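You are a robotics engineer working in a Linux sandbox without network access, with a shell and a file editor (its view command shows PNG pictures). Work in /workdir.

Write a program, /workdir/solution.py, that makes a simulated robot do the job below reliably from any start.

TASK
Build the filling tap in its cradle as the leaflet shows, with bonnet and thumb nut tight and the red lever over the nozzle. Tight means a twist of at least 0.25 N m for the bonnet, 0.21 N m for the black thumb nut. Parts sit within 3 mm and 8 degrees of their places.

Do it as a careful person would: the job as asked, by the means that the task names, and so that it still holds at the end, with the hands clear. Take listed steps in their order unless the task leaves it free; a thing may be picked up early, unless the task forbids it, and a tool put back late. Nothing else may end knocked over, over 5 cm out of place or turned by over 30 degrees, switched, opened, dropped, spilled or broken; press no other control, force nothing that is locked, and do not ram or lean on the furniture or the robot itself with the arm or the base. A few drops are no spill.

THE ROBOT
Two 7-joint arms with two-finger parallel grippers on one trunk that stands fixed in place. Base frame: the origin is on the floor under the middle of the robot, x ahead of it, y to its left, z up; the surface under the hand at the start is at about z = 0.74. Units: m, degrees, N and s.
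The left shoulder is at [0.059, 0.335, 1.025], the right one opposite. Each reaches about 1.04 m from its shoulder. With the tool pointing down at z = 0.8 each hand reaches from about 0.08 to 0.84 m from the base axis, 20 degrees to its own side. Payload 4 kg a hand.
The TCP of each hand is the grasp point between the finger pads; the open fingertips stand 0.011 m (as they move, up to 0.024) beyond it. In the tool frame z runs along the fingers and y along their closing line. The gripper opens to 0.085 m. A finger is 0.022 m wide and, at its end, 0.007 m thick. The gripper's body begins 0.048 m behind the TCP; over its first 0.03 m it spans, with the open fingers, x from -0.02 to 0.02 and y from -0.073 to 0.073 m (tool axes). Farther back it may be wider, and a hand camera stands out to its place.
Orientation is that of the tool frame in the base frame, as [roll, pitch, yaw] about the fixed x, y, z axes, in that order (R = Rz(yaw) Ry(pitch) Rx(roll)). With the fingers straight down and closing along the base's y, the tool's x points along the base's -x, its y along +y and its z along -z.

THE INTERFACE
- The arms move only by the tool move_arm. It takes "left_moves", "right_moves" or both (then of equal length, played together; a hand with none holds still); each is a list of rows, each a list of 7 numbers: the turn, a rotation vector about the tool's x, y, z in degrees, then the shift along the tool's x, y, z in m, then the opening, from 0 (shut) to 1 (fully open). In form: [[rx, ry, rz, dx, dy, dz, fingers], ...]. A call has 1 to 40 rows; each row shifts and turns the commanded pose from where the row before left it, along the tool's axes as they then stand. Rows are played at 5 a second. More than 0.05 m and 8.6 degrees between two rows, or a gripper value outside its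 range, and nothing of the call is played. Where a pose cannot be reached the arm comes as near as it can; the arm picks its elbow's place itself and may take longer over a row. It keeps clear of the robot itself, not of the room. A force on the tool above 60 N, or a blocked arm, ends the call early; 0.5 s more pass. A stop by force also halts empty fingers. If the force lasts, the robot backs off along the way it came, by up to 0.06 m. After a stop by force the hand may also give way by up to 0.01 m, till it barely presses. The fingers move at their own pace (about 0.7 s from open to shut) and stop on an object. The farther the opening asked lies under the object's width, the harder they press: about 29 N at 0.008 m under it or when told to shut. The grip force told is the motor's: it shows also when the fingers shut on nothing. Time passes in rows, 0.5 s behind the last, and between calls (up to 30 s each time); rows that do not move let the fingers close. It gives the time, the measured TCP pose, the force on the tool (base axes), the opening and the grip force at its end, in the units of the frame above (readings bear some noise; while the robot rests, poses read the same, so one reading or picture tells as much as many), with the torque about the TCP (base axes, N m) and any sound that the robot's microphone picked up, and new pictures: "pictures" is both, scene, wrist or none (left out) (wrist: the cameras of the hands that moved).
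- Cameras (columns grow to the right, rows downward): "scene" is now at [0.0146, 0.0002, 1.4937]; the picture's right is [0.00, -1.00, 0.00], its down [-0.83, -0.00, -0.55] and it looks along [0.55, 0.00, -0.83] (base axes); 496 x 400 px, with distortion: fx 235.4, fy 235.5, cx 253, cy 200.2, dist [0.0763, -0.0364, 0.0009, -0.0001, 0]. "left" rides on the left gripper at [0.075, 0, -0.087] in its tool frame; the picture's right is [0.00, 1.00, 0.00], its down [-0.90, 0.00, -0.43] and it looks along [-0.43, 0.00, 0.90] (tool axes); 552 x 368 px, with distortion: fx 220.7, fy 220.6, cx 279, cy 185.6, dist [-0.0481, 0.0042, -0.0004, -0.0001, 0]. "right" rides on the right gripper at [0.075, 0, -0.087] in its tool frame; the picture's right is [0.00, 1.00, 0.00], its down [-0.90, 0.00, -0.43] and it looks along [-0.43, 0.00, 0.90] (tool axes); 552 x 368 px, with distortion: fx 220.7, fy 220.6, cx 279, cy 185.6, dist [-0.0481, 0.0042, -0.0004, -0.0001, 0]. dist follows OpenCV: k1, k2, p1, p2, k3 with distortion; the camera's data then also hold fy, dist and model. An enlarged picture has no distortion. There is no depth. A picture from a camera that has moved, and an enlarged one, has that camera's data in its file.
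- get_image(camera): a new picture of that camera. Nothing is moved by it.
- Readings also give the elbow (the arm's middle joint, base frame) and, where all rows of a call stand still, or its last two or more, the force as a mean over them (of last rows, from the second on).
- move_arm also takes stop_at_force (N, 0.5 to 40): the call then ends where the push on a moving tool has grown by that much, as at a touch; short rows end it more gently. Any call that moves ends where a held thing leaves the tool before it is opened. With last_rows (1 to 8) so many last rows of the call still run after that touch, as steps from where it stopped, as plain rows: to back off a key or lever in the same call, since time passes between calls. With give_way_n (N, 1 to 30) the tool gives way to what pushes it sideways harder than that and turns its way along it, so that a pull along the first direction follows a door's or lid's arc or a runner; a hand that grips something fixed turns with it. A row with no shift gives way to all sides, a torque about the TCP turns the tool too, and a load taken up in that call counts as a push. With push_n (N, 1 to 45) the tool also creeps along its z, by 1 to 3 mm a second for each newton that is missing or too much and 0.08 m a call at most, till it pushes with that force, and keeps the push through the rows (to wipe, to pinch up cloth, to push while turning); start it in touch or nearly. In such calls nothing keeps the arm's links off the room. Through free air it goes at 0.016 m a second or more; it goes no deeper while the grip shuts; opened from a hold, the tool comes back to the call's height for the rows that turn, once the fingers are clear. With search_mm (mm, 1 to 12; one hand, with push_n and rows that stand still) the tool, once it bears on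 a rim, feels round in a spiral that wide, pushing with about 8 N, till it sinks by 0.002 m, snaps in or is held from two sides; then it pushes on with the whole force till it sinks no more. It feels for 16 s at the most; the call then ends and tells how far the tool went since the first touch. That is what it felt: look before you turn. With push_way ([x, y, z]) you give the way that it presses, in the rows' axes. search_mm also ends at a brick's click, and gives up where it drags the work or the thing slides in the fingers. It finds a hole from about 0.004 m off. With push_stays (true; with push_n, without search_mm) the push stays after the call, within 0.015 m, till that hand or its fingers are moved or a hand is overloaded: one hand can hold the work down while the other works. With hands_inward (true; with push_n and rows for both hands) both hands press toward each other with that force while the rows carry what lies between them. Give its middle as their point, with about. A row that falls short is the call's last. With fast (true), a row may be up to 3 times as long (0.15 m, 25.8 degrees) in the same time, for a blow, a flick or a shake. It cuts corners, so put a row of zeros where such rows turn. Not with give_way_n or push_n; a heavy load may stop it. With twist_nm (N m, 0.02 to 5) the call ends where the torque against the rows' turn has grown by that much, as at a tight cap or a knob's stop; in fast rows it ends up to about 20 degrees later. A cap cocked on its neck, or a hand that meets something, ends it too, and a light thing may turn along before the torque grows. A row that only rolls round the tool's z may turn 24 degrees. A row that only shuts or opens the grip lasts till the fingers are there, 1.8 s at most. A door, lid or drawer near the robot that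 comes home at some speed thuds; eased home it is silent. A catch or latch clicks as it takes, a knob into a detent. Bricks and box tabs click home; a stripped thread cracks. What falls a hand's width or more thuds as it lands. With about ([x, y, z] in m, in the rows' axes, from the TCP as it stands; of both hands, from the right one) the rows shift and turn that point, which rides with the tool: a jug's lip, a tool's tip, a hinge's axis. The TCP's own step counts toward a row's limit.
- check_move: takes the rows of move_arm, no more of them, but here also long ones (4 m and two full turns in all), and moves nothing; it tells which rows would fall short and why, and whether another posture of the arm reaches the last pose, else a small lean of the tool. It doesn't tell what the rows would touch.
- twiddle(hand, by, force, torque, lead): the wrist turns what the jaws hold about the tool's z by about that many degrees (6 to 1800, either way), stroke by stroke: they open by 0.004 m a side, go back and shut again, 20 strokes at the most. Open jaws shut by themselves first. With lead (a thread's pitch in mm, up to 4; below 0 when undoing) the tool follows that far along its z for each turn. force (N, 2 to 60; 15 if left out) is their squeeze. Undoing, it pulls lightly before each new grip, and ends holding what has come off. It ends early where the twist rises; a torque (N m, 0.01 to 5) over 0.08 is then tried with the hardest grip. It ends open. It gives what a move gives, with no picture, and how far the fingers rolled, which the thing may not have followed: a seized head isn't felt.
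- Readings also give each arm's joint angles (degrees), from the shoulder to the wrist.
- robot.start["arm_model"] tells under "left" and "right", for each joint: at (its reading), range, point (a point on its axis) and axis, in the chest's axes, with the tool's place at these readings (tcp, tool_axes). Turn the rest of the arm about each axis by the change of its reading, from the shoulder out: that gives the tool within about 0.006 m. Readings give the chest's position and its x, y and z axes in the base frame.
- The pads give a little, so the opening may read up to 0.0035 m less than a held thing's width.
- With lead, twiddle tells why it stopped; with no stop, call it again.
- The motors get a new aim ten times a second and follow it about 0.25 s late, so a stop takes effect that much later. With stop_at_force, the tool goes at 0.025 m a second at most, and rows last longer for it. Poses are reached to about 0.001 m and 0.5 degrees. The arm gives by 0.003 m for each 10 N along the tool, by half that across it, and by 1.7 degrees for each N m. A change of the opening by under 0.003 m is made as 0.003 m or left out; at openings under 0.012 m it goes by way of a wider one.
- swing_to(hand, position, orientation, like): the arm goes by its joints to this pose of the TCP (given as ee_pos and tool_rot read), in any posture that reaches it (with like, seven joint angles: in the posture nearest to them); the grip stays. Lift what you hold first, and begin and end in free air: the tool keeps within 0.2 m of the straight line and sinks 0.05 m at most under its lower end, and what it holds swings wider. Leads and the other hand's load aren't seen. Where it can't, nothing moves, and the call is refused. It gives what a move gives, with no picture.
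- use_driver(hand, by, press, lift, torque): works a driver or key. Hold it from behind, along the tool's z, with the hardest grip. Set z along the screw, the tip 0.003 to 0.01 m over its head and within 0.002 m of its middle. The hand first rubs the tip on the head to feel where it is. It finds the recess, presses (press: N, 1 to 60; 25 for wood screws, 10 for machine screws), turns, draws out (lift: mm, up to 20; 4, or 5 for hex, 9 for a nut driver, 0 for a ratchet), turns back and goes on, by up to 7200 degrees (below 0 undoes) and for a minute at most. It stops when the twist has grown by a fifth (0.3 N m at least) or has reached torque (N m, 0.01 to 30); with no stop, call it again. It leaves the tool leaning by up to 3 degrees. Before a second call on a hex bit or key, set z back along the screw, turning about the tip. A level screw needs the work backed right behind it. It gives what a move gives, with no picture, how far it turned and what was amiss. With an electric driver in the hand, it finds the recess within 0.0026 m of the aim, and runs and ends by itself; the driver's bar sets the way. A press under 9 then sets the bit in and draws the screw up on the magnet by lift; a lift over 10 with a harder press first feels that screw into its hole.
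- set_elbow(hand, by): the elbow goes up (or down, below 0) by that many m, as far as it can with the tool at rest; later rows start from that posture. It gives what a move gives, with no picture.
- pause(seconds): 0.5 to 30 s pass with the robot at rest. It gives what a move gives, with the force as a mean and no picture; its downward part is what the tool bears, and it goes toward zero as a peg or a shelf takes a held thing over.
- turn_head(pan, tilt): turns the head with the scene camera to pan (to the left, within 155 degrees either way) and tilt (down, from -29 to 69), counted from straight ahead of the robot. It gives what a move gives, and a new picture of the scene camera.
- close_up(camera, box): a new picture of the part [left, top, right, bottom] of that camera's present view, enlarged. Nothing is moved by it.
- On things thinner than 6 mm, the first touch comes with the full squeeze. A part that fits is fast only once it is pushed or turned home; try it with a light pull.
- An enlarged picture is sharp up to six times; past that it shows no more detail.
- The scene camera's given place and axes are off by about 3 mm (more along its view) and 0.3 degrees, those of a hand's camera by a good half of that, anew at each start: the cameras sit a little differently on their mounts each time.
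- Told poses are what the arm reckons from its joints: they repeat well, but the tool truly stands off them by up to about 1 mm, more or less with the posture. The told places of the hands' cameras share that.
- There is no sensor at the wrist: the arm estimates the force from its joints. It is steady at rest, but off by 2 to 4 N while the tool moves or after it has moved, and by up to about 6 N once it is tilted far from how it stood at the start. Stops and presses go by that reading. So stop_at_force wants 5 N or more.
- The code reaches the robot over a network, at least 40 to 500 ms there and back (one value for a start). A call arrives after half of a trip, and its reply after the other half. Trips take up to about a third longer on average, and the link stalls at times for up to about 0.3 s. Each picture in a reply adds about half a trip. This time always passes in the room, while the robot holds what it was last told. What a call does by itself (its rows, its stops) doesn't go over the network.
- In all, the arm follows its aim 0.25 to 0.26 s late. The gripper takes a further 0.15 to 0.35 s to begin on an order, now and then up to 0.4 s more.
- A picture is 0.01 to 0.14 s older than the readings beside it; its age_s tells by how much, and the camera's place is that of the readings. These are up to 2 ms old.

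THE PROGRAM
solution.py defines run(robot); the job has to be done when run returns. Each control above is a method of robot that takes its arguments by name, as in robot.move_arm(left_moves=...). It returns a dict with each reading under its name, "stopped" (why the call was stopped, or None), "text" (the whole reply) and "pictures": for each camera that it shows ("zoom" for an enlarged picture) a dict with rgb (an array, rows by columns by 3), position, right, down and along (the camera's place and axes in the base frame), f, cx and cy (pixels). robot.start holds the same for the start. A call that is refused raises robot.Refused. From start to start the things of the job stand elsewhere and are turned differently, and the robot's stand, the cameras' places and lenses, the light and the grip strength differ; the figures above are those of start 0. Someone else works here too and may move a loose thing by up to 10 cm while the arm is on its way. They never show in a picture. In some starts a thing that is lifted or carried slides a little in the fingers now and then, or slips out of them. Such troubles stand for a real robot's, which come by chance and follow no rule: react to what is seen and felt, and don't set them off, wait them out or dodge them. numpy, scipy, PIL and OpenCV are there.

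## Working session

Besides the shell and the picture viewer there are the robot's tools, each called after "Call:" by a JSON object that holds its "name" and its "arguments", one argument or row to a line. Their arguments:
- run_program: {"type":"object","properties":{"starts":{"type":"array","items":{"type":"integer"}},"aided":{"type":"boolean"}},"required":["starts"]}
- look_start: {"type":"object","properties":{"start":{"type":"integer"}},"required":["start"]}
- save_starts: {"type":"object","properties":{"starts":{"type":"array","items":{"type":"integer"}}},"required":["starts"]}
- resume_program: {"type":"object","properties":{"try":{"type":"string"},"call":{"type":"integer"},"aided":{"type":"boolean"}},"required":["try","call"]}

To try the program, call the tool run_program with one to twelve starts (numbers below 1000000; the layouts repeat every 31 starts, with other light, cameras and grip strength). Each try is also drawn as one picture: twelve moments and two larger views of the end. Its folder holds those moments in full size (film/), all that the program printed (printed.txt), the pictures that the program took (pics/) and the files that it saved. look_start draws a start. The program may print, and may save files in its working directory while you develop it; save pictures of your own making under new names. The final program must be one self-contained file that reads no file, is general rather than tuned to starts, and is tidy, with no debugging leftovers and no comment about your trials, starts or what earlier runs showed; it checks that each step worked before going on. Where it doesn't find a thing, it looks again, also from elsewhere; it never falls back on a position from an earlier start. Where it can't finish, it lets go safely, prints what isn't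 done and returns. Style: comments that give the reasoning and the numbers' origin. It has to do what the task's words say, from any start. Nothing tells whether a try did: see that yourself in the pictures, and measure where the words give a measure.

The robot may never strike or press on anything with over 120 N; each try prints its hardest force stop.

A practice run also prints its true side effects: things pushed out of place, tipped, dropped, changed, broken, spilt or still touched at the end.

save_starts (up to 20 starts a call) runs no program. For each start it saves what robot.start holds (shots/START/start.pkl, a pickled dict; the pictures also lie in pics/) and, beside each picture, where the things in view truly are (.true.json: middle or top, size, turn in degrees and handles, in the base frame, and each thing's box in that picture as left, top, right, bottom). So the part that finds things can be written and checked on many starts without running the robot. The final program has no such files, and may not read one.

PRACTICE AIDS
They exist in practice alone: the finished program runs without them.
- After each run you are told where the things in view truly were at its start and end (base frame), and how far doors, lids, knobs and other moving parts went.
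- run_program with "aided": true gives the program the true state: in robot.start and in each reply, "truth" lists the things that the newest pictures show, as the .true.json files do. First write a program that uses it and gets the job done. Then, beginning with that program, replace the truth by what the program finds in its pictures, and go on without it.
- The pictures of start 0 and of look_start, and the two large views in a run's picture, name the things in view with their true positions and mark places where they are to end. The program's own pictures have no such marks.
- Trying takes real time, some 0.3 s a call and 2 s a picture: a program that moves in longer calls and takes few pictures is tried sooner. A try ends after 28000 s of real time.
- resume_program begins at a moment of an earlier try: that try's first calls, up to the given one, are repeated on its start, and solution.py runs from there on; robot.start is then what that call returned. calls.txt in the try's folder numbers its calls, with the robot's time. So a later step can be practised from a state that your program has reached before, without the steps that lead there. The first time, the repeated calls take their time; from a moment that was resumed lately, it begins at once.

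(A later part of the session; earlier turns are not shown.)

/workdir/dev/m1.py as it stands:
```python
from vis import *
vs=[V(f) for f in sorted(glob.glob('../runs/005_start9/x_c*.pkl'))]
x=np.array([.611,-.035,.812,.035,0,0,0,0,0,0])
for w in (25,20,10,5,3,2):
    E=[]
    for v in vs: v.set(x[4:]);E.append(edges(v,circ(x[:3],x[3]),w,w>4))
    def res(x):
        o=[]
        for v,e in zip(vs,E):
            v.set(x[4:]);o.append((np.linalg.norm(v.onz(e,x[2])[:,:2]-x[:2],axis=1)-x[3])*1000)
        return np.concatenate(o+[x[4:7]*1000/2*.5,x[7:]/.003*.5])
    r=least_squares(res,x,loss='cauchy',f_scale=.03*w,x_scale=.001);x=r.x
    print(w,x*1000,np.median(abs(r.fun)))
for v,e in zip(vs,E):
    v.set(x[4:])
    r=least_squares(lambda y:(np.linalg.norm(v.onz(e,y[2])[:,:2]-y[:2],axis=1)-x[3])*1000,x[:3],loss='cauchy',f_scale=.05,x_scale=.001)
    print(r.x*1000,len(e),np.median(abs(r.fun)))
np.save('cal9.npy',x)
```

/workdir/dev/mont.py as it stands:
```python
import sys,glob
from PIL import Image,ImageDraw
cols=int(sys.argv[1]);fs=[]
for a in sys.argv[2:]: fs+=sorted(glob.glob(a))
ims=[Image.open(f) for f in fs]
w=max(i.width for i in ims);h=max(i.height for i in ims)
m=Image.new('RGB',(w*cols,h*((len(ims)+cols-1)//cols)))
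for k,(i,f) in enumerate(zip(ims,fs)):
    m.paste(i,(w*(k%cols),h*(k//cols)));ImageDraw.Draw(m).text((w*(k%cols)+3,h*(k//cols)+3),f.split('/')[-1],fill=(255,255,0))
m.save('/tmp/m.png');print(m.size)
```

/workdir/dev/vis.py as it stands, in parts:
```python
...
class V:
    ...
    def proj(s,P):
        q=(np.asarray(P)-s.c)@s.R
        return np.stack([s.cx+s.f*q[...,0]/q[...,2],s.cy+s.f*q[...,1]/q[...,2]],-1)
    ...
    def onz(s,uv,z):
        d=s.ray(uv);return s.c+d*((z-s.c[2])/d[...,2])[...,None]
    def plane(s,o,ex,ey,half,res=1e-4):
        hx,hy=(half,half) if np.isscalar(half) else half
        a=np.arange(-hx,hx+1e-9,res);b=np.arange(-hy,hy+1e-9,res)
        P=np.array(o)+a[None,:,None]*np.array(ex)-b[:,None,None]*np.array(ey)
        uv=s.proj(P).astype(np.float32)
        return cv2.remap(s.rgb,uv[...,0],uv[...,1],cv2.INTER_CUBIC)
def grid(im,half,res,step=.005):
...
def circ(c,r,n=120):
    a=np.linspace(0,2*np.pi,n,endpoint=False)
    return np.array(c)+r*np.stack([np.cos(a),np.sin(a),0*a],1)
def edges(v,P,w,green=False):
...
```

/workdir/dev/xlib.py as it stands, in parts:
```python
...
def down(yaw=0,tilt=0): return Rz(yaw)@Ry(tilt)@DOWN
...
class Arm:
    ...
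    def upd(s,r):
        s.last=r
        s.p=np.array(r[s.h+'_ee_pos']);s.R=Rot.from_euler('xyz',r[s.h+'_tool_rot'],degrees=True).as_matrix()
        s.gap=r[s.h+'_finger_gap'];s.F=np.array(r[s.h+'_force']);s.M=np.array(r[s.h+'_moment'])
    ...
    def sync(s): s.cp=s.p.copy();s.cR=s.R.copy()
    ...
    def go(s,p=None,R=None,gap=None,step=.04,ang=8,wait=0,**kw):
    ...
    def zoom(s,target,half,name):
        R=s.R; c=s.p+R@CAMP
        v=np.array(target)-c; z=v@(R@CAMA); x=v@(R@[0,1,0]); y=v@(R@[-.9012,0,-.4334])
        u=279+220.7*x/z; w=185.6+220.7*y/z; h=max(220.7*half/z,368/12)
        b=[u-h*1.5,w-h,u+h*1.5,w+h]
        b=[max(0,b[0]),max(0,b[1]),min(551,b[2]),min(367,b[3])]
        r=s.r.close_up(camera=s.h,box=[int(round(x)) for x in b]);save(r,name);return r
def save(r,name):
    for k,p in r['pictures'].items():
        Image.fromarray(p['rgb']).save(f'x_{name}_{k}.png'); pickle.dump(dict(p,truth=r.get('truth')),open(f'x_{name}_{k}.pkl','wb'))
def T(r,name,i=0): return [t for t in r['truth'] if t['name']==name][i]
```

```bash
cd /workdir/dev; sed -i 's|x\[4:7\]\*1000/2\*.5|x[4:7]*1000/2*.5,[(x[2]-.810)*1e6]|' m1.py; python3 m1.py | head -6; cat > m2.py <<'EOF'
from vis import *
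x=np.load('cal9.npy')
vs=[V(f,x[4:]) for f in sorted(glob.glob('../runs/005_start9/x_c*.pkl'))]
for v in vs:
    # per view alignment
    for it in range(2):
        e=edges(v,circ(x[:3],x[3]),3)
        r=least_squares(lambda y:(np.linalg.norm(v.onz(e,y[2])[:,:2]-y[:2],axis=1)-x[3])*1000,x[:3],loss='cauchy',f_scale=.05,x_scale=.001)
        v.c=v.c-(r.x-x[:3])
    g=gaussian_filter(np.log(v.rgb.astype(float).mean(2)+20),.8)
    v.g=np.minimum(np.hypot(*np.gradient(g)),.04)
zs=np.arange(.815,.745,-.0001);rs=np.arange(0,.040,.0001)
a=np.linspace(0,2*np.pi,60,endpoint=False)
acc=0
for v in vs:
    P=np.stack(np.broadcast_arrays(x[0]+rs[None,:,None]*np.cos(a),x[1]+rs[None,:,None]*np.sin(a),zs[:,None,None]),-1)
    uv=v.proj(P);acc=acc+map_coordinates(v.g,[uv[...,1],uv[...,0]],order=1).mean(2)
def show(acc,xs,zs):
    im=np.uint8(255*np.clip((acc-np.percentile(acc,20))/(acc.max()-np.percentile(acc,20)),0,1)**.8)
    I=Image.fromarray(im).convert('RGB');d=ImageDraw.Draw(I,'RGBA')
    for k,xx in enumerate(xs):
        if round(xx*1e4)%50==0: d.line([k,0,k,I.height],fill=(255,255,0,50));d.text((k+2,2),'%d'%round(xx*1e3),fill=(255,255,0))
    for k,xx in enumerate(zs):
        if round(xx*1e4)%50==0: d.line([0,k,I.width,k],fill=(255,255,0,50));d.text((2,k+2),'%d'%round(xx*1e3-750),fill=(255,255,0))
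    from scipy.ndimage import maximum_filter
    m=(acc==maximum_filter(acc,(41,9)))
    pk=sorted([(-acc[i,j],xs[j]*1e3,zs[i]*1e3-750) for i,j in zip(*np.nonzero(m))])[:22]
    print(np.round(pk,2).tolist())
    return np.array(I)
o=[show(acc,rs,zs)]
ys=np.arange(-.03,.03,.0001)
for xr in (np.linspace(-.012,.012,30),np.r_[np.linspace(-.021,-.016,15),np.linspace(.016,.021,15)]):
    acc=0
    for v in vs:
        P=np.stack(np.broadcast_arrays(x[0]+xr,x[1]+ys[None,:,None],zs[:,None,None]),-1)
        uv=v.proj(P);acc=acc+map_coordinates(v.g,[uv[...,1],uv[...,0]],order=1).mean(2)
    o.append(show(acc,ys,zs))
top=np.hstack(o)
ims=[grid(vs[i].plane([x[0],x[1],.799],[0,-1,0],[1,0,0],.04),.04,1e-4)[:800,:800] for i in (1,10)]
Image.fromarray(np.vstack([top[:,:1600],np.hstack(ims)])).save('/tmp/m.png')
EOF
python3 m2.py
```

```text
25 [611.4531 -34.0089 810.      34.627    1.926   -0.0885  -2.5158  -1.017   -0.024    3.3185] 0.1044607909591877
20 [611.4436 -34.011  810.      34.6214   2.0058  -0.0768  -2.503   -0.9816  -0.4001   3.1297] 0.10047377656623516
10 [611.4343 -34.0086 810.      34.6192   2.0246   0.003   -2.4957  -0.6199  -0.4968   3.2091] 0.09968029056881683
5 [611.4321 -34.0078 810.      34.6152   2.1292   0.03    -2.472   -0.434   -1.0702   3.3035] 0.09674417479893505
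3 [611.4374 -34.0158 810.      34.6036   2.317    0.0302  -2.4694  -0.4632  -2.1042   3.4017] 0.09255470909973543
2 [611.439  -34.0024 810.      34.5943   2.5827   0.0583  -2.413   -0.3025  -3.588    3.6183] 0.08807088067365465
[[-0.47, 7.7, 13.0], [-0.47, 5.5, 11.0], [-0.45, 10.5, 13.2], [-0.4, 30.5, 58.5], [-0.4, 25.9, 49.1], [-0.4, 34.6, 59.8], [-0.39, 31.9, 60.0], [-0.38, 30.5, 49.0], [-0.36, 6.8, -4.9], [-0.36, 6.6, 26.0], [-0.32, 11.0, 38.8], [-0.32, 7.1, 48.2], [-0.32, 11.4, 31.7], [-0.32, 11.5, 29.5], [-0.32, 8.2, 42.9], [-0.31, 8.3, 38.4], [-0.31, 25.9, 7.5], [-0.31, 22.1, 48.8], [-0.31, 13.2, 5.8], [-0.31, 23.5, 30.7], [-0.3, 8.9, 53.5], [-0.3, 20.1, 58.4]]
[[-0.48, -20.0, 48.4], [-0.48, 19.9, 48.7], [-0.47, 11.5, 15.9], [-0.46, -20.2, 33.9], [-0.46, 10.7, 13.8], [-0.46, 11.1, 9.8], [-0.45, 10.1, 18.8], [-0.45, -13.4, 11.4], [-0.45, 9.4, 24.8], [-0.45, 10.8, 22.0], [-0.45, -19.6, 64.2], [-0.45, -20.5, 19.8], [-0.45, -13.4, 15.4], [-0.44, 17.9, 59.1], [-0.44, -19.7, 59.9], [-0.44, 9.4, 33.2], [-0.44, -11.3, 9.3], [-0.44, 21.7, 39.5], [-0.44, 12.8, 5.2], [-0.44, 12.1, 1.8], [-0.44, 9.9, 28.8], [-0.44, 12.4, -0.8]]
[[-0.48, 11.4, 48.6], [-0.48, 11.4, 48.7], [-0.48, 11.4, 48.8], [-0.48, -11.5, 47.9], [-0.48, -13.2, 45.2], [-0.48, -13.2, 48.0], [-0.47, 13.5, 45.6], [-0.47, -13.9, 46.4], [-0.46, -11.3, 43.9], [-0.46, 12.1, 43.4], [-0.46, 12.4, 52.7], [-0.45, 11.1, 8.8], [-0.45, 10.8, 52.2], [-0.44, -13.0, 32.4], [-0.43, -13.1, 39.1], [-0.43, -13.0, 21.4], [-0.43, -12.9, 4.2], [-0.42, 10.3, 17.2], [-0.42, -11.3, 28.3], [-0.42, -13.9, 37.1], [-0.42, 14.2, 29.2], [-0.42, 14.6, 26.1]]
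```

View /tmp/m.png

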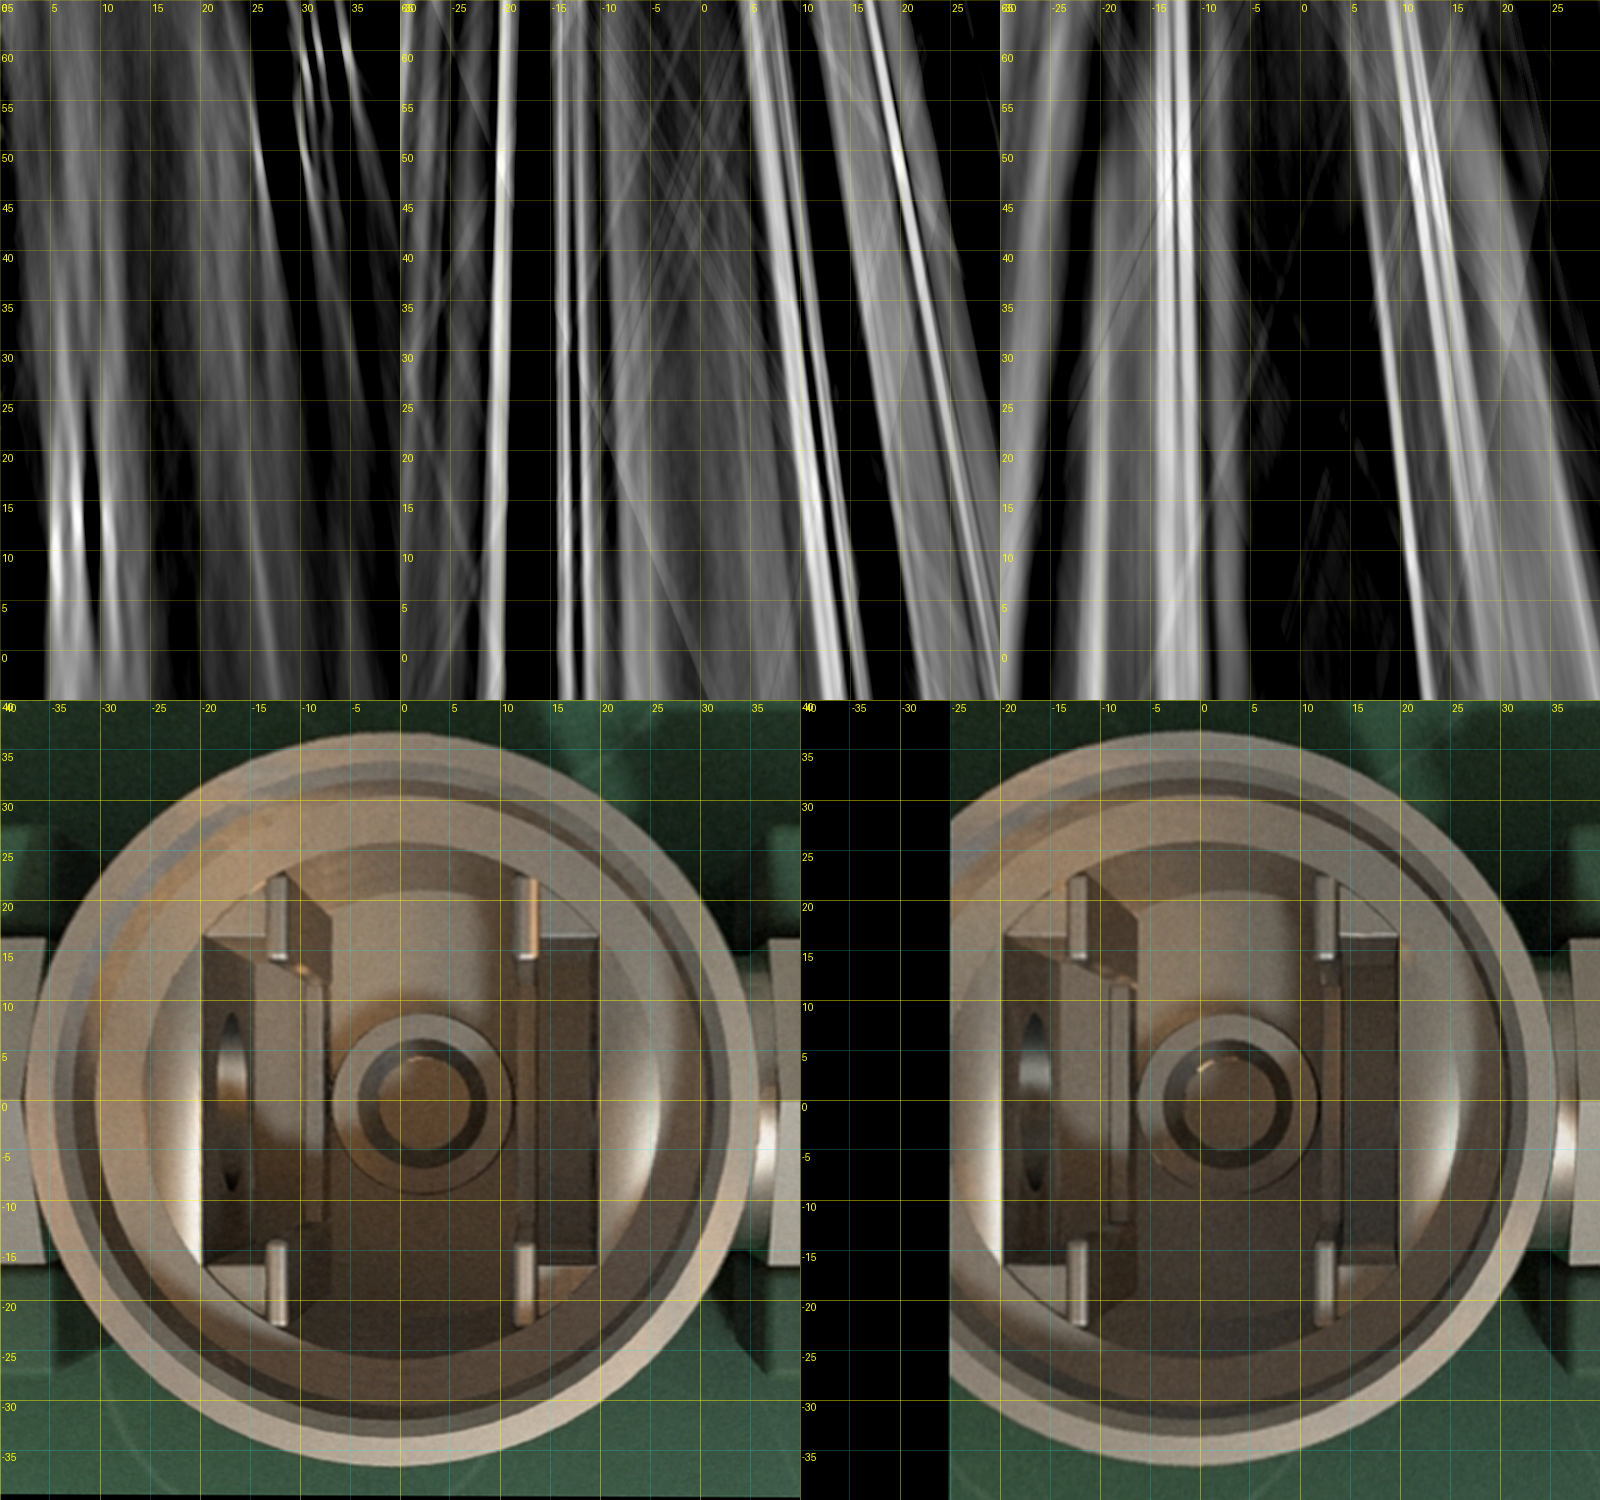

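```bash
cd /workdir/dev; cat > m3.py <<'EOF'
from vis import *
import json
ims=[]
for s,C in((1,(.711,.116)),(9,(.611,-.034)),(4,(.611,.066)),(5,(.661,-.034))):
    st=pickle.load(open(f'../shots/{s}/start.pkl','rb'));p=st['pictures']['scene']
    if s==1: print({k:v for k,v in p.items() if k!='rgb'})
    v=V(p);res=.0025
    a=np.arange(-.9,.9,res);b=np.arange(-.7,.7,res)
    P=np.stack(np.broadcast_arrays(C[0]-b[:,None],C[1]-a[None,:],.74),-1)
    q=(P-v.c)@v.R;x=q[...,0]/q[...,2];y=q[...,1]/q[...,2];k=p['dist'];r2=x*x+y*y;f=1+k[0]*r2+k[1]*r2**2
    im=cv2.remap(v.rgb,np.float32(v.cx+v.f*x*f),np.float32(v.cy+v.f*y*f),cv2.INTER_CUBIC);im[r2>2]=0
    ims.append(grid(im,(.9,.7),res,.1)[:560,:720])
Image.fromarray(np.vstack([np.hstack(ims[:2]),np.hstack(ims[2:])])).save('/tmp/m.png')
st=pickle.load(open(f'../shots/0/start.pkl','rb'));print(st['arm_model']['left'])
for s in range(12):
    st=pickle.load(open(f'../shots/{s}/start.pkl','rb'));print(s,st['left_joint angles'],st['left_elbow'],st['right_joint angles'],st['right_elbow'],[round(st['pictures'][c]['f']) for c in('scene','left','right')])
EOF
python3 m3.py
```

```text
{'position': array([0.0102, 0.0287, 1.4954]), 'right': array([ 0.3973, -0.9177,  0.    ]), 'down': array([-0.7512, -0.3253, -0.5744]), 'along': array([ 0.5271,  0.2282, -0.8186]), 'f': 245.7, 'cx': 253.0, 'cy': 200.2, 'fy': 245.8, 'dist': array([ 0.0763, -0.0364,  0.0009, -0.0001,  0.    ]), 'model': 'radial', 'age_s': 0.042}
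{'at': [-9.81, 23.02, -31.99, 88.44, 12.58, 72.06, 156.06], 'range': [[-175.0, 175.0], [-126.0, 126.0], [-175.0, 175.0], [2.0, 145.0], [-175.0, 175.0], [-117.0, 117.0], [-175.0, 175.0]], 'point': [[0.06, 0.33, -0.1284], [0.0591, 0.3353, 0.0], [0.1391, 0.3556, 0.1936], [0.218, 0.3637, 0.3886], [0.3971, 0.2772, 0.326], [0.4891, 0.236, 0.2935], [0.4893, 0.2358, 0.1261]], 'axis': [[0.0, 0.0, -1.0], [-0.1703, 0.9854, 0.0], [0.3853, 0.0666, 0.9204], [0.336, 0.9188, -0.2072], [0.8696, -0.3872, -0.3065], [0.4068, 0.9135, 0.0001], [0.0015, -0.0005, -1.0]], 'slides': [False, False, False, False, False, False, False], 'tcp': [0.4895, 0.2357, -0.016], 'tool_axes': [[-1.0, 0.001, -0.0015], [0.001, 1.0, -0.0005], [0.0015, -0.0005, -1.0]]}
0 [-9.8, 23.0, -32.0, 88.4, 12.6, 72.1, 156.1] [0.2179, 0.3638, 1.413] [-35.5, 34.9, -80.1, 81.9, 34.3, 91.0, 138.3] [0.246, -0.475, 1.3741] [235, 221, 221]
1 [20.3, 20.7, 39.1, 85.5, -13.2, 78.3, -160.4] [0.205, 0.2829, 1.4172] [3.4, 26.9, 46.2, 78.2, -19.3, 82.8, -138.0] [0.2549, -0.3259, 1.3982] [246, 221, 221]
2 [46.7, 22.6, 73.5, 84.0, -21.6, 89.2, -154.3] [0.1822, 0.215, 1.4111] [-10.2, 32.0, -47.4, 81.2, 23.6, 77.0, 141.9] [0.274, -0.3762, 1.3841] [253, 221, 221]
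3 [13.8, 17.0, 33.5, 85.3, -9.4, 80.6, -159.8] [0.184, 0.3061, 1.4262] [11.0, 36.4, -31.8, 66.8, 18.4, 81.5, 139.7] [0.3039, -0.289, 1.365] [210, 221, 221]
4 [17.2, 22.2, 32.5, 83.8, -12.0, 77.6, -164.1] [0.217, 0.2878, 1.413] [15.5, 21.0, -23.0, 73.6, 8.0, 87.0, 142.4] [0.2039, -0.2961, 1.419] [249, 221, 221]
5 [-37.1, 26.4, -64.2, 91.9, 24.2, 77.0, 149.7] [0.1991, 0.4469, 1.404] [-10.2, 17.9, -45.9, 87.2, 12.8, 80.3, 143.7] [0.182, -0.3592, 1.4271] [241, 221, 221]
6 [36.0, 29.7, 61.5, 85.0, -26.2, 80.8, -153.5] [0.2369, 0.2119, 1.3879] [16.1, 21.2, -22.9, 71.5, 8.1, 88.9, 142.2] [0.2059, -0.2941, 1.4178] [208, 221, 221]
7 [2.9, 15.5, -29.0, 83.5, 7.6, 82.9, 148.0] [0.17, 0.331, 1.4311] [-9.7, 31.5, -47.4, 79.0, 23.1, 79.4, 142.4] [0.272, -0.3741, 1.386] [231, 221, 221]
8 [-12.6, 30.9, -49.0, 81.1, 23.3, 78.4, 142.9] [0.2651, 0.3839, 1.388] [-22.6, 31.3, -59.2, 84.9, 27.0, 79.0, 142.1] [0.2539, -0.4201, 1.3869] [211, 221, 221]
9 [4.4, 11.8, -22.2, 84.3, 4.4, 84.7, 153.6] [0.144, 0.3292, 1.437] [-8.4, 17.9, -44.8, 84.5, 12.7, 82.7, 143.5] [0.1829, -0.3552, 1.427] [210, 221, 221]
10 [140.8, -46.5, 82.9, 87.8, 46.5, 96.6, 125.9] [0.2998, 0.5122, 1.3191] [-30.8, 21.7, -72.0, 88.2, 20.5, 85.2, 138.3] [0.1839, -0.4149, 1.4179] [211, 221, 221]
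11 [-35.4, 26.0, -67.8, 80.8, 24.0, 88.9, 149.3] [0.2009, 0.441, 1.4048] [8.8, 21.0, -31.8, 74.1, 10.9, 87.8, 140.8] [0.207, -0.3141, 1.4191] [236, 221, 221]
```

View /tmp/m.png

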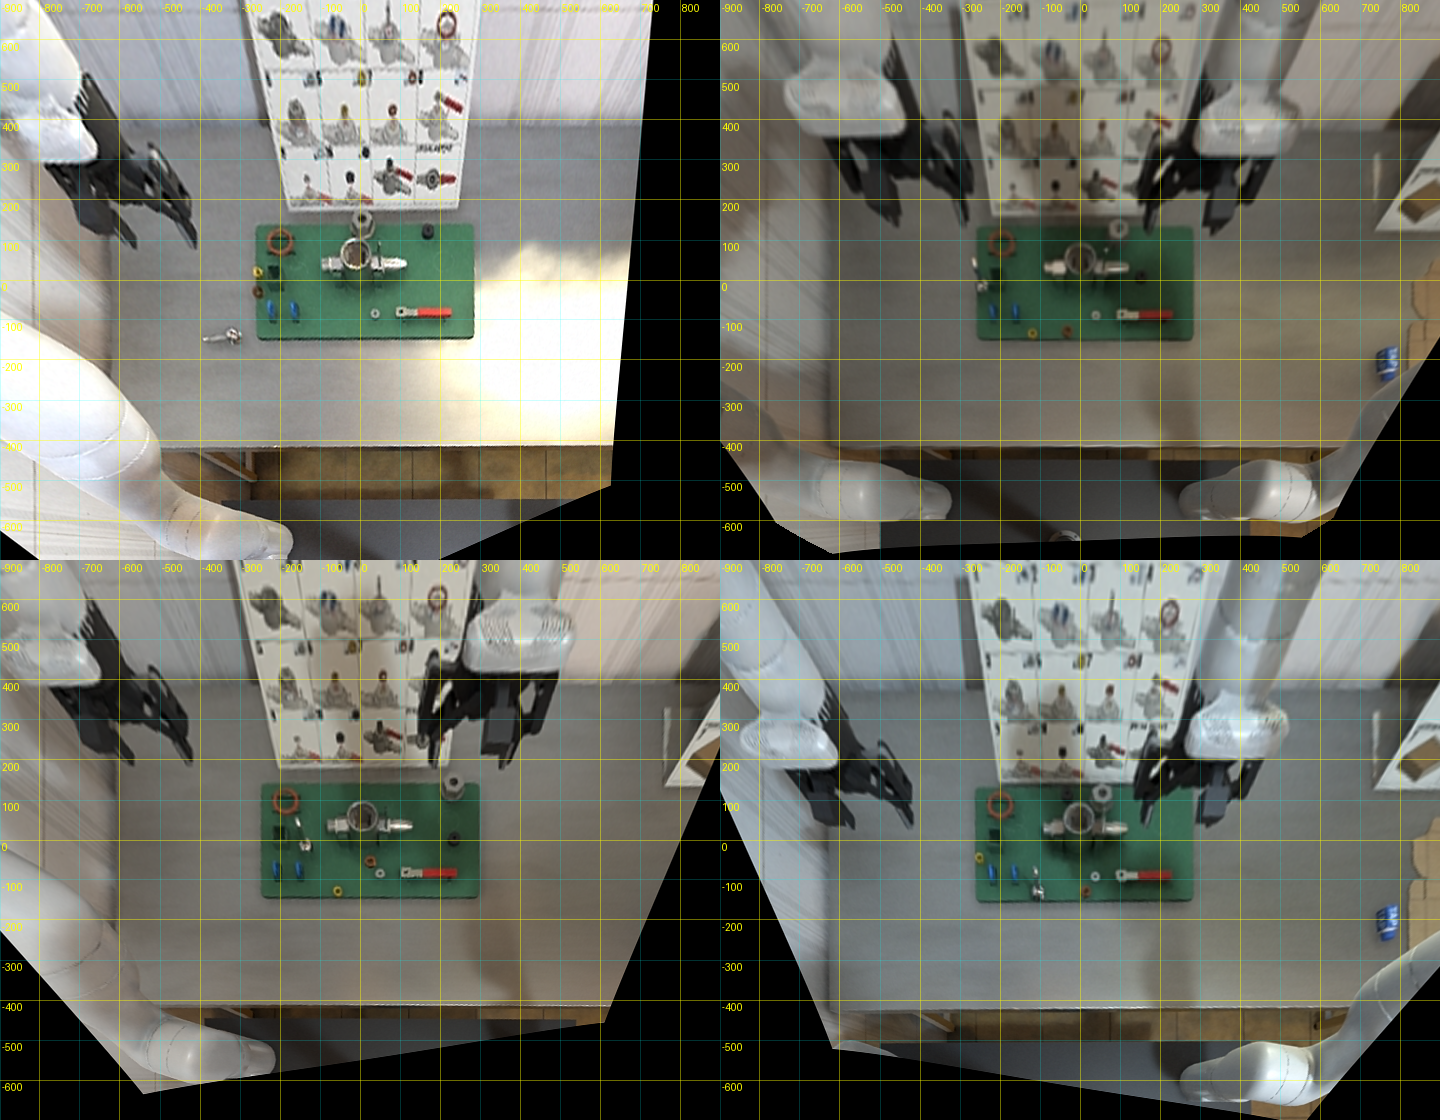

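```bash
cd /workdir
cat >> dev/xlib.py <<'EOF'
class Kin:
    def __init__(s,st,h):
        m=st['arm_model'][h];A=np.array(st['chest axes']).T;c=np.array(st['chest position'])
        s.at=np.array(m['at']);s.pt=np.array(m['point'])@A.T+c;s.ax=np.array(m['axis'])@A.T
        s.ax/=np.linalg.norm(s.ax,axis=1)[:,None]
        s.p=np.array(st[h+'_ee_pos']);s.R=Rot.from_euler('xyz',st[h+'_tool_rot'],degrees=True).as_matrix();s.lim=np.array(m['range'])
    def fk(s,q):
        R=np.eye(3);t=np.zeros(3);pts=[];axs=[]
        for a,p,d in zip(s.ax,s.pt,np.radians(q-s.at)):
            pts.append(R@p+t);axs.append(R@a);Q=cv2.Rodrigues(a*d)[0];t=t+R@(p-Q@p);R=R@Q
        return R@s.p+t,R@s.R,np.array(pts),np.array(axs)
    def ik(s,p,R,j7=0):
        v=p-s.pt[1];az=np.degrees(np.arctan2(v[1],v[0]))
        q=np.array([az*s.ax[0][2],45,0,70,0,65,j7],float);fr=[0,1,3,4,5,6]
        for it in range(60):
            pc,Rc,pts,axs=s.fk(q);e=np.r_[p-pc,.3*Rot.from_matrix(R@Rc.T).as_rotvec()]
            if np.linalg.norm(e)<1e-4: break
            J=np.hstack([np.cross(axs,pc-pts),.3*axs])[fr].T
            d=np.degrees(np.linalg.solve(J.T@J+1e-4*np.eye(6),J.T@e));q[fr]+=d*min(1,25/abs(d).max());q[3]=max(q[3],2)
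        q[6]=(q[6]+180)%360-180
        return q,np.linalg.norm(e)
def rpy(R): return [float(x) for x in Rot.from_matrix(R).as_euler('xyz',degrees=True)]
def swing(A,K,p,R):
    q,e=K.ik(np.array(p),R);print('swing',q,e)
    A.upd(A.r.swing_to(hand=A.h,position=[float(x) for x in p],orientation=rpy(R),like=[float(x) for x in q]));A.sync();A.show('swung');print(A.last['text'][:200].split('clock')[0],A.last[A.h+'_elbow'])
EOF
cat > dev/e3.py <<'EOF'
def run(robot):
    L=Arm(robot,'left');A=Arm(robot,'right');s=robot.start
    KL=Kin(s,'left');KR=Kin(s,'right')
    swing(L,KL,[.42,.33,1.03],down(90))
    swing(A,KR,[.5,-.1,1.0],down(-90))
    save(robot.close_up(camera='scene',box=[230,40,400,177]),'g0')
    for k,g in enumerate((.085,.06,.04,.02,.012,.008,.005,0)):
        A.go(gap=g,wait=5);A.show('gap')
        save(robot.close_up(camera='right',box=[159,170,399,330]),f'f{k}')
    A.go(gap=.085,wait=3)
    A.go([.5,-.1,1.0],down(-180))
    save(robot.close_up(camera='scene',box=[230,40,400,177]),'g1')
    C=np.array([.661,-.034,.81]);k=0
    for yaw in (-270,-180,-90,-10):
        A.go([C[0],C[1],.90],down(yaw),wait=2);A.show('c')
        A.zoom(C,.042,f'c{k:02d}');k+=1
    k=0
    for n,h,z in [('ball stem',.05,.90),('bonnet',.04,.83),('red lever',.05,.83),('lever washer',.02,.89),('gland collar',.02,.84),('stem packing',.02,.89),('seat ring',.03,.84)]:
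        c=np.array(T(s,n,1 if n=='seat ring' else 0)['centre'])
        for j,yaw in enumerate((-20,-100,-180,-260)[::1 if k%2==0 else -1]):
            if j==0: A.go([A.p[0],A.p[1],.91]);A.go([c[0],c[1],.91],down(yaw))
            A.go([c[0],c[1],z],down(yaw),wait=2);A.show(n)
            A.zoom(c,h,f'p{k}{j}')
        k+=1
        r=robot.set_elbow(hand='right',by=.3);A.upd(r);A.show('elbow');print(r['text'][:200].split('clock')[0])
EOF
cat dev/xlib.py dev/e3.py > solution.py
```

```text
(no output)
```

Call:
{"name": "run_program", "arguments": {
  "starts": [0],
  "aided": true
}}

```text
start 0: the program ran to its end; ended at 177 s after 107 calls; force stops 0; side effects: none; picture: runs/006_start0/film.png
truly, at the start (base frame, m): seat ring middle [0.567, 0.175, 0.766], turned -90.0 degrees; seat ring middle [0.567, 0.12, 0.766], turned -90.0 degrees; ball stem middle [0.524, -0.024, 0.8], turned -154.0 degrees; bonnet gasket middle [0.736, 0.155, 0.76], turned -90.0 degrees; stem packing middle [0.513, 0.053, 0.755], turned 12.0 degrees; gland collar middle [0.623, 0.099, 0.753], turned -84.0 degrees; lever washer middle [0.561, -0.075, 0.759], turned -90.0 degrees; red lever middle [0.561, -0.193, 0.762], turned -90.0 degrees; bonnet middle [0.679, -0.244, 0.762], turned -115.0 degrees; black thumb nut middle [0.736, -0.079, 0.756], turned 124.0 degrees; valve casting middle [0.661, -0.051, 0.796], turned -90.0 degrees; green work board middle [0.651, -0.05, 0.761], turned -90.0 degrees
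truly, at the end (base frame, m): seat ring middle [0.567, 0.175, 0.766], turned -90.0 degrees; seat ring middle [0.567, 0.12, 0.766], turned -90.0 degrees; ball stem middle [0.524, -0.024, 0.8], turned -154.0 degrees; bonnet gasket middle [0.736, 0.155, 0.76], turned -90.0 degrees; stem packing middle [0.513, 0.053, 0.755], turned 12.0 degrees; gland collar middle [0.623, 0.099, 0.753], turned -84.0 degrees; lever washer middle [0.561, -0.075, 0.759], turned -90.0 degrees; red lever middle [0.561, -0.193, 0.762], turned -90.0 degrees; bonnet middle [0.679, -0.244, 0.762], turned -115.0 degrees; black thumb nut middle [0.736, -0.079, 0.756], turned 124.0 degrees; valve casting middle [0.661, -0.051, 0.796], turned -90.0 degrees; green work board middle [0.651, -0.05, 0.761], turned -90.0 degrees; tap leaflet middle [0.922, -0.078, 0.873], turned -93.0 degrees
 -0.04  0.03] stop None J [37.5, 69.4, 2.1, 24.4, -2.2, 86.0, 43.2]
gland collar right t 135.5 p [0.6238 0.0996 0.8413] rot [-179.5, 0.2, -0.2] gap 0.0853 0.0 F [-1.5 -1.1  0.2] M [ 0.1  -0.18 -0.13] stop None J [39.0, 69.3, 10.8, 24.8, -10.6, 86.1, -34.6]
gland collar right t 139.3 p [0.6237 0.0999 0.8415] rot [-180.0, 0.3, -80.1] gap 0.0853 0.0 F [-0.3 -0.6  0.7] M [-0.14 -0.08  0.  ] stop None J [41.2, 69.6, 22.3, 25.0, -21.2, 87.0, -112.1]
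elbow right t 140.7 p [0.6238 0.0998 0.8416] rot [-180.0, 0.3, -80.1] gap 0.0853 0.0 F [-0.3 -0.4  0.7] M [-0.17 -0.09  0.01] stop None J [41.2, 69.6, 22.3, 25.0, -21.2, 87.0, -112.1]

stem packing right t 145.7 p [0.5133 0.0536 0.891 ] rot [-180.0, 0.3, -80.1] gap 0.0853 0.1 F [-1.5 -0.9 -0.2] M [-0.05 -0.24  0.05] stop None J [51.1, 46.7, 23.1, 66.9, -18.1, 69.6, -108.4]
stem packing right t 149.5 p [0.5141 0.0536 0.8912] rot [-179.7, 0.0, -0.3] gap 0.0853 0.0 F [-1.7  0.3  0.1] M [-0.19 -0.05 -0.01] stop None J [41.8, 45.8, 3.9, 66.2, -3.2, 68.0, -38.2]
stem packing right t 153.0 p [0.5136 0.0537 0.891 ] rot [180.0, -0.2, 79.6] gap 0.0853 0.1 F [-1.8 -0.6  0.5] M [-0.04 -0.2   0.01] stop None J [32.8, 47.0, -15.3, 65.7, 11.9, 68.7, 31.9]
stem packing right t 156.8 p [0.5139 0.0531 0.8912] rot [179.8, -0.2, 159.7] gap 0.0853 0.0 F [-1.  -0.9  1.2] M [-0.13 -0.05 -0.03] stop None J [25.1, 50.0, -32.6, 65.3, 25.6, 71.3, 103.6]
elbow right t 158.8 p [0.5138 0.0532 0.8912] rot [179.8, -0.2, 159.7] gap 0.0853 0.1 F [-0.5 -0.5  0.3] M [-0.1   0.02  0.07] stop None J [32.7, 47.0, -15.1, 65.7, 11.5, 68.7, 112.3]

seat ring right t 163.3 p [0.5682 0.1204 0.8421] rot [179.8, -0.2, 159.7] gap 0.0853 0.0 F [-0.2  0.6 -0.4] M [-0.27  0.06  0.02] stop None J [37.1, 63.0, -14.3, 40.3, 12.7, 77.5, 113.2]
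seat ring right t 167.8 p [0.5671 0.121  0.8411] rot [180.0, -0.2, 80.0] gap 0.0853 0.1 F [-1.1 -1.5  0.6] M [ 0.08 -0.01  0.07] stop None J [41.3, 62.1, -0.7, 40.9, 0.5, 76.8, 38.3]
seat ring right t 171.3 p [0.5678 0.1208 0.8414] rot [-179.6, 0.4, -0.4] gap 0.0853 0.1 F [-0.6  0.2  1.4] M [-0.21 -0.08  0.01] stop None J [45.6, 62.4, 14.5, 40.8, -13.7, 78.0, -36.2]
seat ring right t 175.1 p [0.5678 0.1204 0.8415] rot [179.9, 0.1, -80.4] gap 0.0853 0.1 F [-1.2 -0.9  0.1] M [-0.11 -0.12  0.04] stop None J [49.6, 63.3, 27.6, 41.2, -25.0, 79.5, -111.9]
elbow right t 176.9 p [0.568  0.1204 0.8418] rot [179.9, 0.1, -80.3] gap 0.0853 0.0 F [-2.1  0.1 -0.2] M [-0.19 -0.11 -0.03] stop None J [46.7, 62.4, 17.6, 41.1, -16.0, 78.1, -115.3]
```

```bash
cd /workdir; d=$(ls -d runs/*start0|tail -1); head -24 $d/printed.txt | cut -c1-250;  python3 dev/mont.py 4 "$d/x_g*.png" "$d/x_f[0237]*.png" "$d/x_p0*.png" "$d/x_p1[01]*.png"
```

```text
swing [ -0.1774   8.5317   0.     100.2975  -0.0127  71.1386  90.2381] 1.1332530066465756e-05
swung left t 4.1 p [0.4202 0.33   1.0302] rot [179.8, 0.0, -90.1] gap 0.0853 0.1 F [-1.3 -2.1  1.3] M [ 0.19 -0.3  -0.01] stop None J [-3.7, 8.8, -4.1, 100.0, 0.7, 71.4, 89.5]
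 [0.1241, 0.34, 1.4411]
swing [27.3982 27.6099  0.     78.7147 -0.0424 73.7024 62.5882] 4.562686018487557e-06
swung right t 8.9 p [ 0.5002 -0.1     0.9999] rot [179.8, 0.3, 90.2] gap 0.0853 0.1 F [-1.8 -1.3  0.4] M [ 0.06 -0.34  0.03] stop None J [26.7, 27.6, -1.5, 78.7, 1.0, 73.7, 61.9]
 [0.2372, -0.247, 1.398]
gap right t 11.2 p [ 0.5    -0.1001  1.    ] rot [179.8, 0.2, 90.2] gap 0.0853 0.1 F [-1.7 -1.2  0.5] M [ 0.05 -0.32  0.03] stop None J [26.7, 27.6, -1.5, 78.7, 1.0, 73.7, 61.9]
gap right t 14.1 p [ 0.5    -0.1001  1.0001] rot [179.8, 0.2, 90.2] gap 0.0605 0.0 F [-1.9 -1.1  0.7] M [ 0.03 -0.34  0.02] stop None J [26.7, 27.6, -1.5, 78.7, 1.0, 73.7, 61.9]
gap right t 16.9 p [ 0.5    -0.1001  1.0001] rot [179.8, 0.2, 90.2] gap 0.0403 0.0 F [-1.8 -1.2  0.6] M [ 0.05 -0.33  0.03] stop None J [26.7, 27.6, -1.5, 78.7, 1.0, 73.7, 61.9]
gap right t 19.6 p [ 0.5    -0.1001  1.0001] rot [179.8, 0.2, 90.2] gap 0.0204 0.0 F [-1.9 -1.2  0.7] M [ 0.03 -0.34  0.03] stop None J [26.7, 27.6, -1.5, 78.7, 1.0, 73.7, 61.9]
gap right t 22.2 p [ 0.5    -0.1001  1.0001] rot [179.8, 0.2, 90.2] gap 0.0124 0.1 F [-1.4 -1.2  0.5] M [ 0.04 -0.27  0.03] stop None J [26.7, 27.6, -1.5, 78.7, 1.0, 73.7, 61.9]
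gap right t 25.0 p [ 0.5    -0.1001  1.0001] rot [179.8, 0.2, 90.2] gap 0.0084 0.1 F [-1.9 -1.1  0.5] M [ 0.02 -0.34  0.03] stop None J [26.7, 27.6, -1.5, 78.7, 1.0, 73.7, 61.9]
gap right t 27.3 p [ 0.5    -0.1001  1.0001] rot [179.8, 0.2, 90.2] gap 0.0053 0.2 F [-1.7 -0.9  0.4] M [-0.01 -0.32  0.04] stop None J [26.7, 27.6, -1.5, 78.7, 1.0, 73.7, 61.9]
gap right t 30.1 p [ 0.5    -0.1001  1.0001] rot [179.8, 0.2, 90.2] gap 0.0 22.0 F [-1.8 -1.3  0.7] M [ 0.04 -0.33  0.03] stop None J [26.7, 27.6, -1.5, 78.7, 1.0, 73.7, 61.9]
c right t 40.2 p [ 0.6609 -0.0339  0.9005] rot [179.8, 0.1, -90.2] gap 0.0853 0.1 F [-0.8 -0.4 -0.3] M [-0.12 -0.08  0.06] stop None J [35.8, 59.9, 34.3, 39.3, -29.4, 86.5, -105.1]
c right t 44.1 p [ 0.6617 -0.0344  0.9006] rot [-179.5, 0.2, -0.2] gap 0.0853 0.1 F [-1.3  0.5  0.3] M [-0.24 -0.12  0.03] stop None J [31.6, 58.5, 19.8, 39.0, -17.5, 84.4, -19.3]
c right t 48.1 p [ 0.6613 -0.0344  0.9005] rot [-179.8, -0.4, 89.7] gap 0.0853 0.1 F [-0.6  0.3  0.9] M [-0.22 -0.01 -0.02] stop None J [26.8, 58.1, 3.2, 38.6, -3.2, 83.3, 65.0]
c right t 51.6 p [ 0.6615 -0.0341  0.9005] rot [179.7, -0.3, 169.8] gap 0.0853 0.1 F [-1.7 -0.6 -0.5] M [-0.09 -0.19  0.02] stop None J [23.3, 58.8, -9.2, 37.9, 7.5, 83.8, 140.9]
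ball stem right t 55.8 p [ 0.5234 -0.0233  0.9009] rot [179.8, -0.5, 159.7] gap 0.0853 0.1 F [0.  0.1 1. ] M [-0.18  0.06  0.08] stop None J [28.7, 40.8, -8.0, 74.8, 5.2, 64.8, 122.7]
ball stem right t 59.6 p [ 0.5236 -0.0235  0.9011] rot [-179.8, -0.2, 79.6] gap 0.0853 0.1 F [-1.  -0.9  0.5] M [-0.12 -0.04  0.01] stop None J [39.7, 40.4, 12.0, 75.5, -8.9, 65.0, 52.9]
ball stem right t 63.2 p [ 0.5241 -0.0238  0.9005] rot [-179.7, 0.2, -0.2] gap 0.0853 0.2 F [-1.3 -0.8 -0.7] M [ 0.01 -0.08 -0.02] stop None J [49.8, 42.5, 31.1, 76.1, -22.6, 67.5, -16.8]
ball stem right t 66.9 p [ 0.5237 -0.0241  0.9005] rot [-180.0, 0.3, -80.1] gap 0.0853 0.1 F [-1.  -1.8  0.9] M [ 0.12 -0.03  0.06] stop None J [59.1, 47.3, 51.1, 76.9, -37.1, 72.8, -86.6]
elbow right t 69.4 p [ 0.5244 -0.0234  0.901 ] rot [180.0, 0.4, -80.0] gap 0.0853 0.1 F [-0.2  0.2 -0.2] M [-0.1   0.03  0.03] stop None J [44.0, 40.9, 20.0, 75.9, -14.6, 65.6, -102.5]

(2208, 1182)
```

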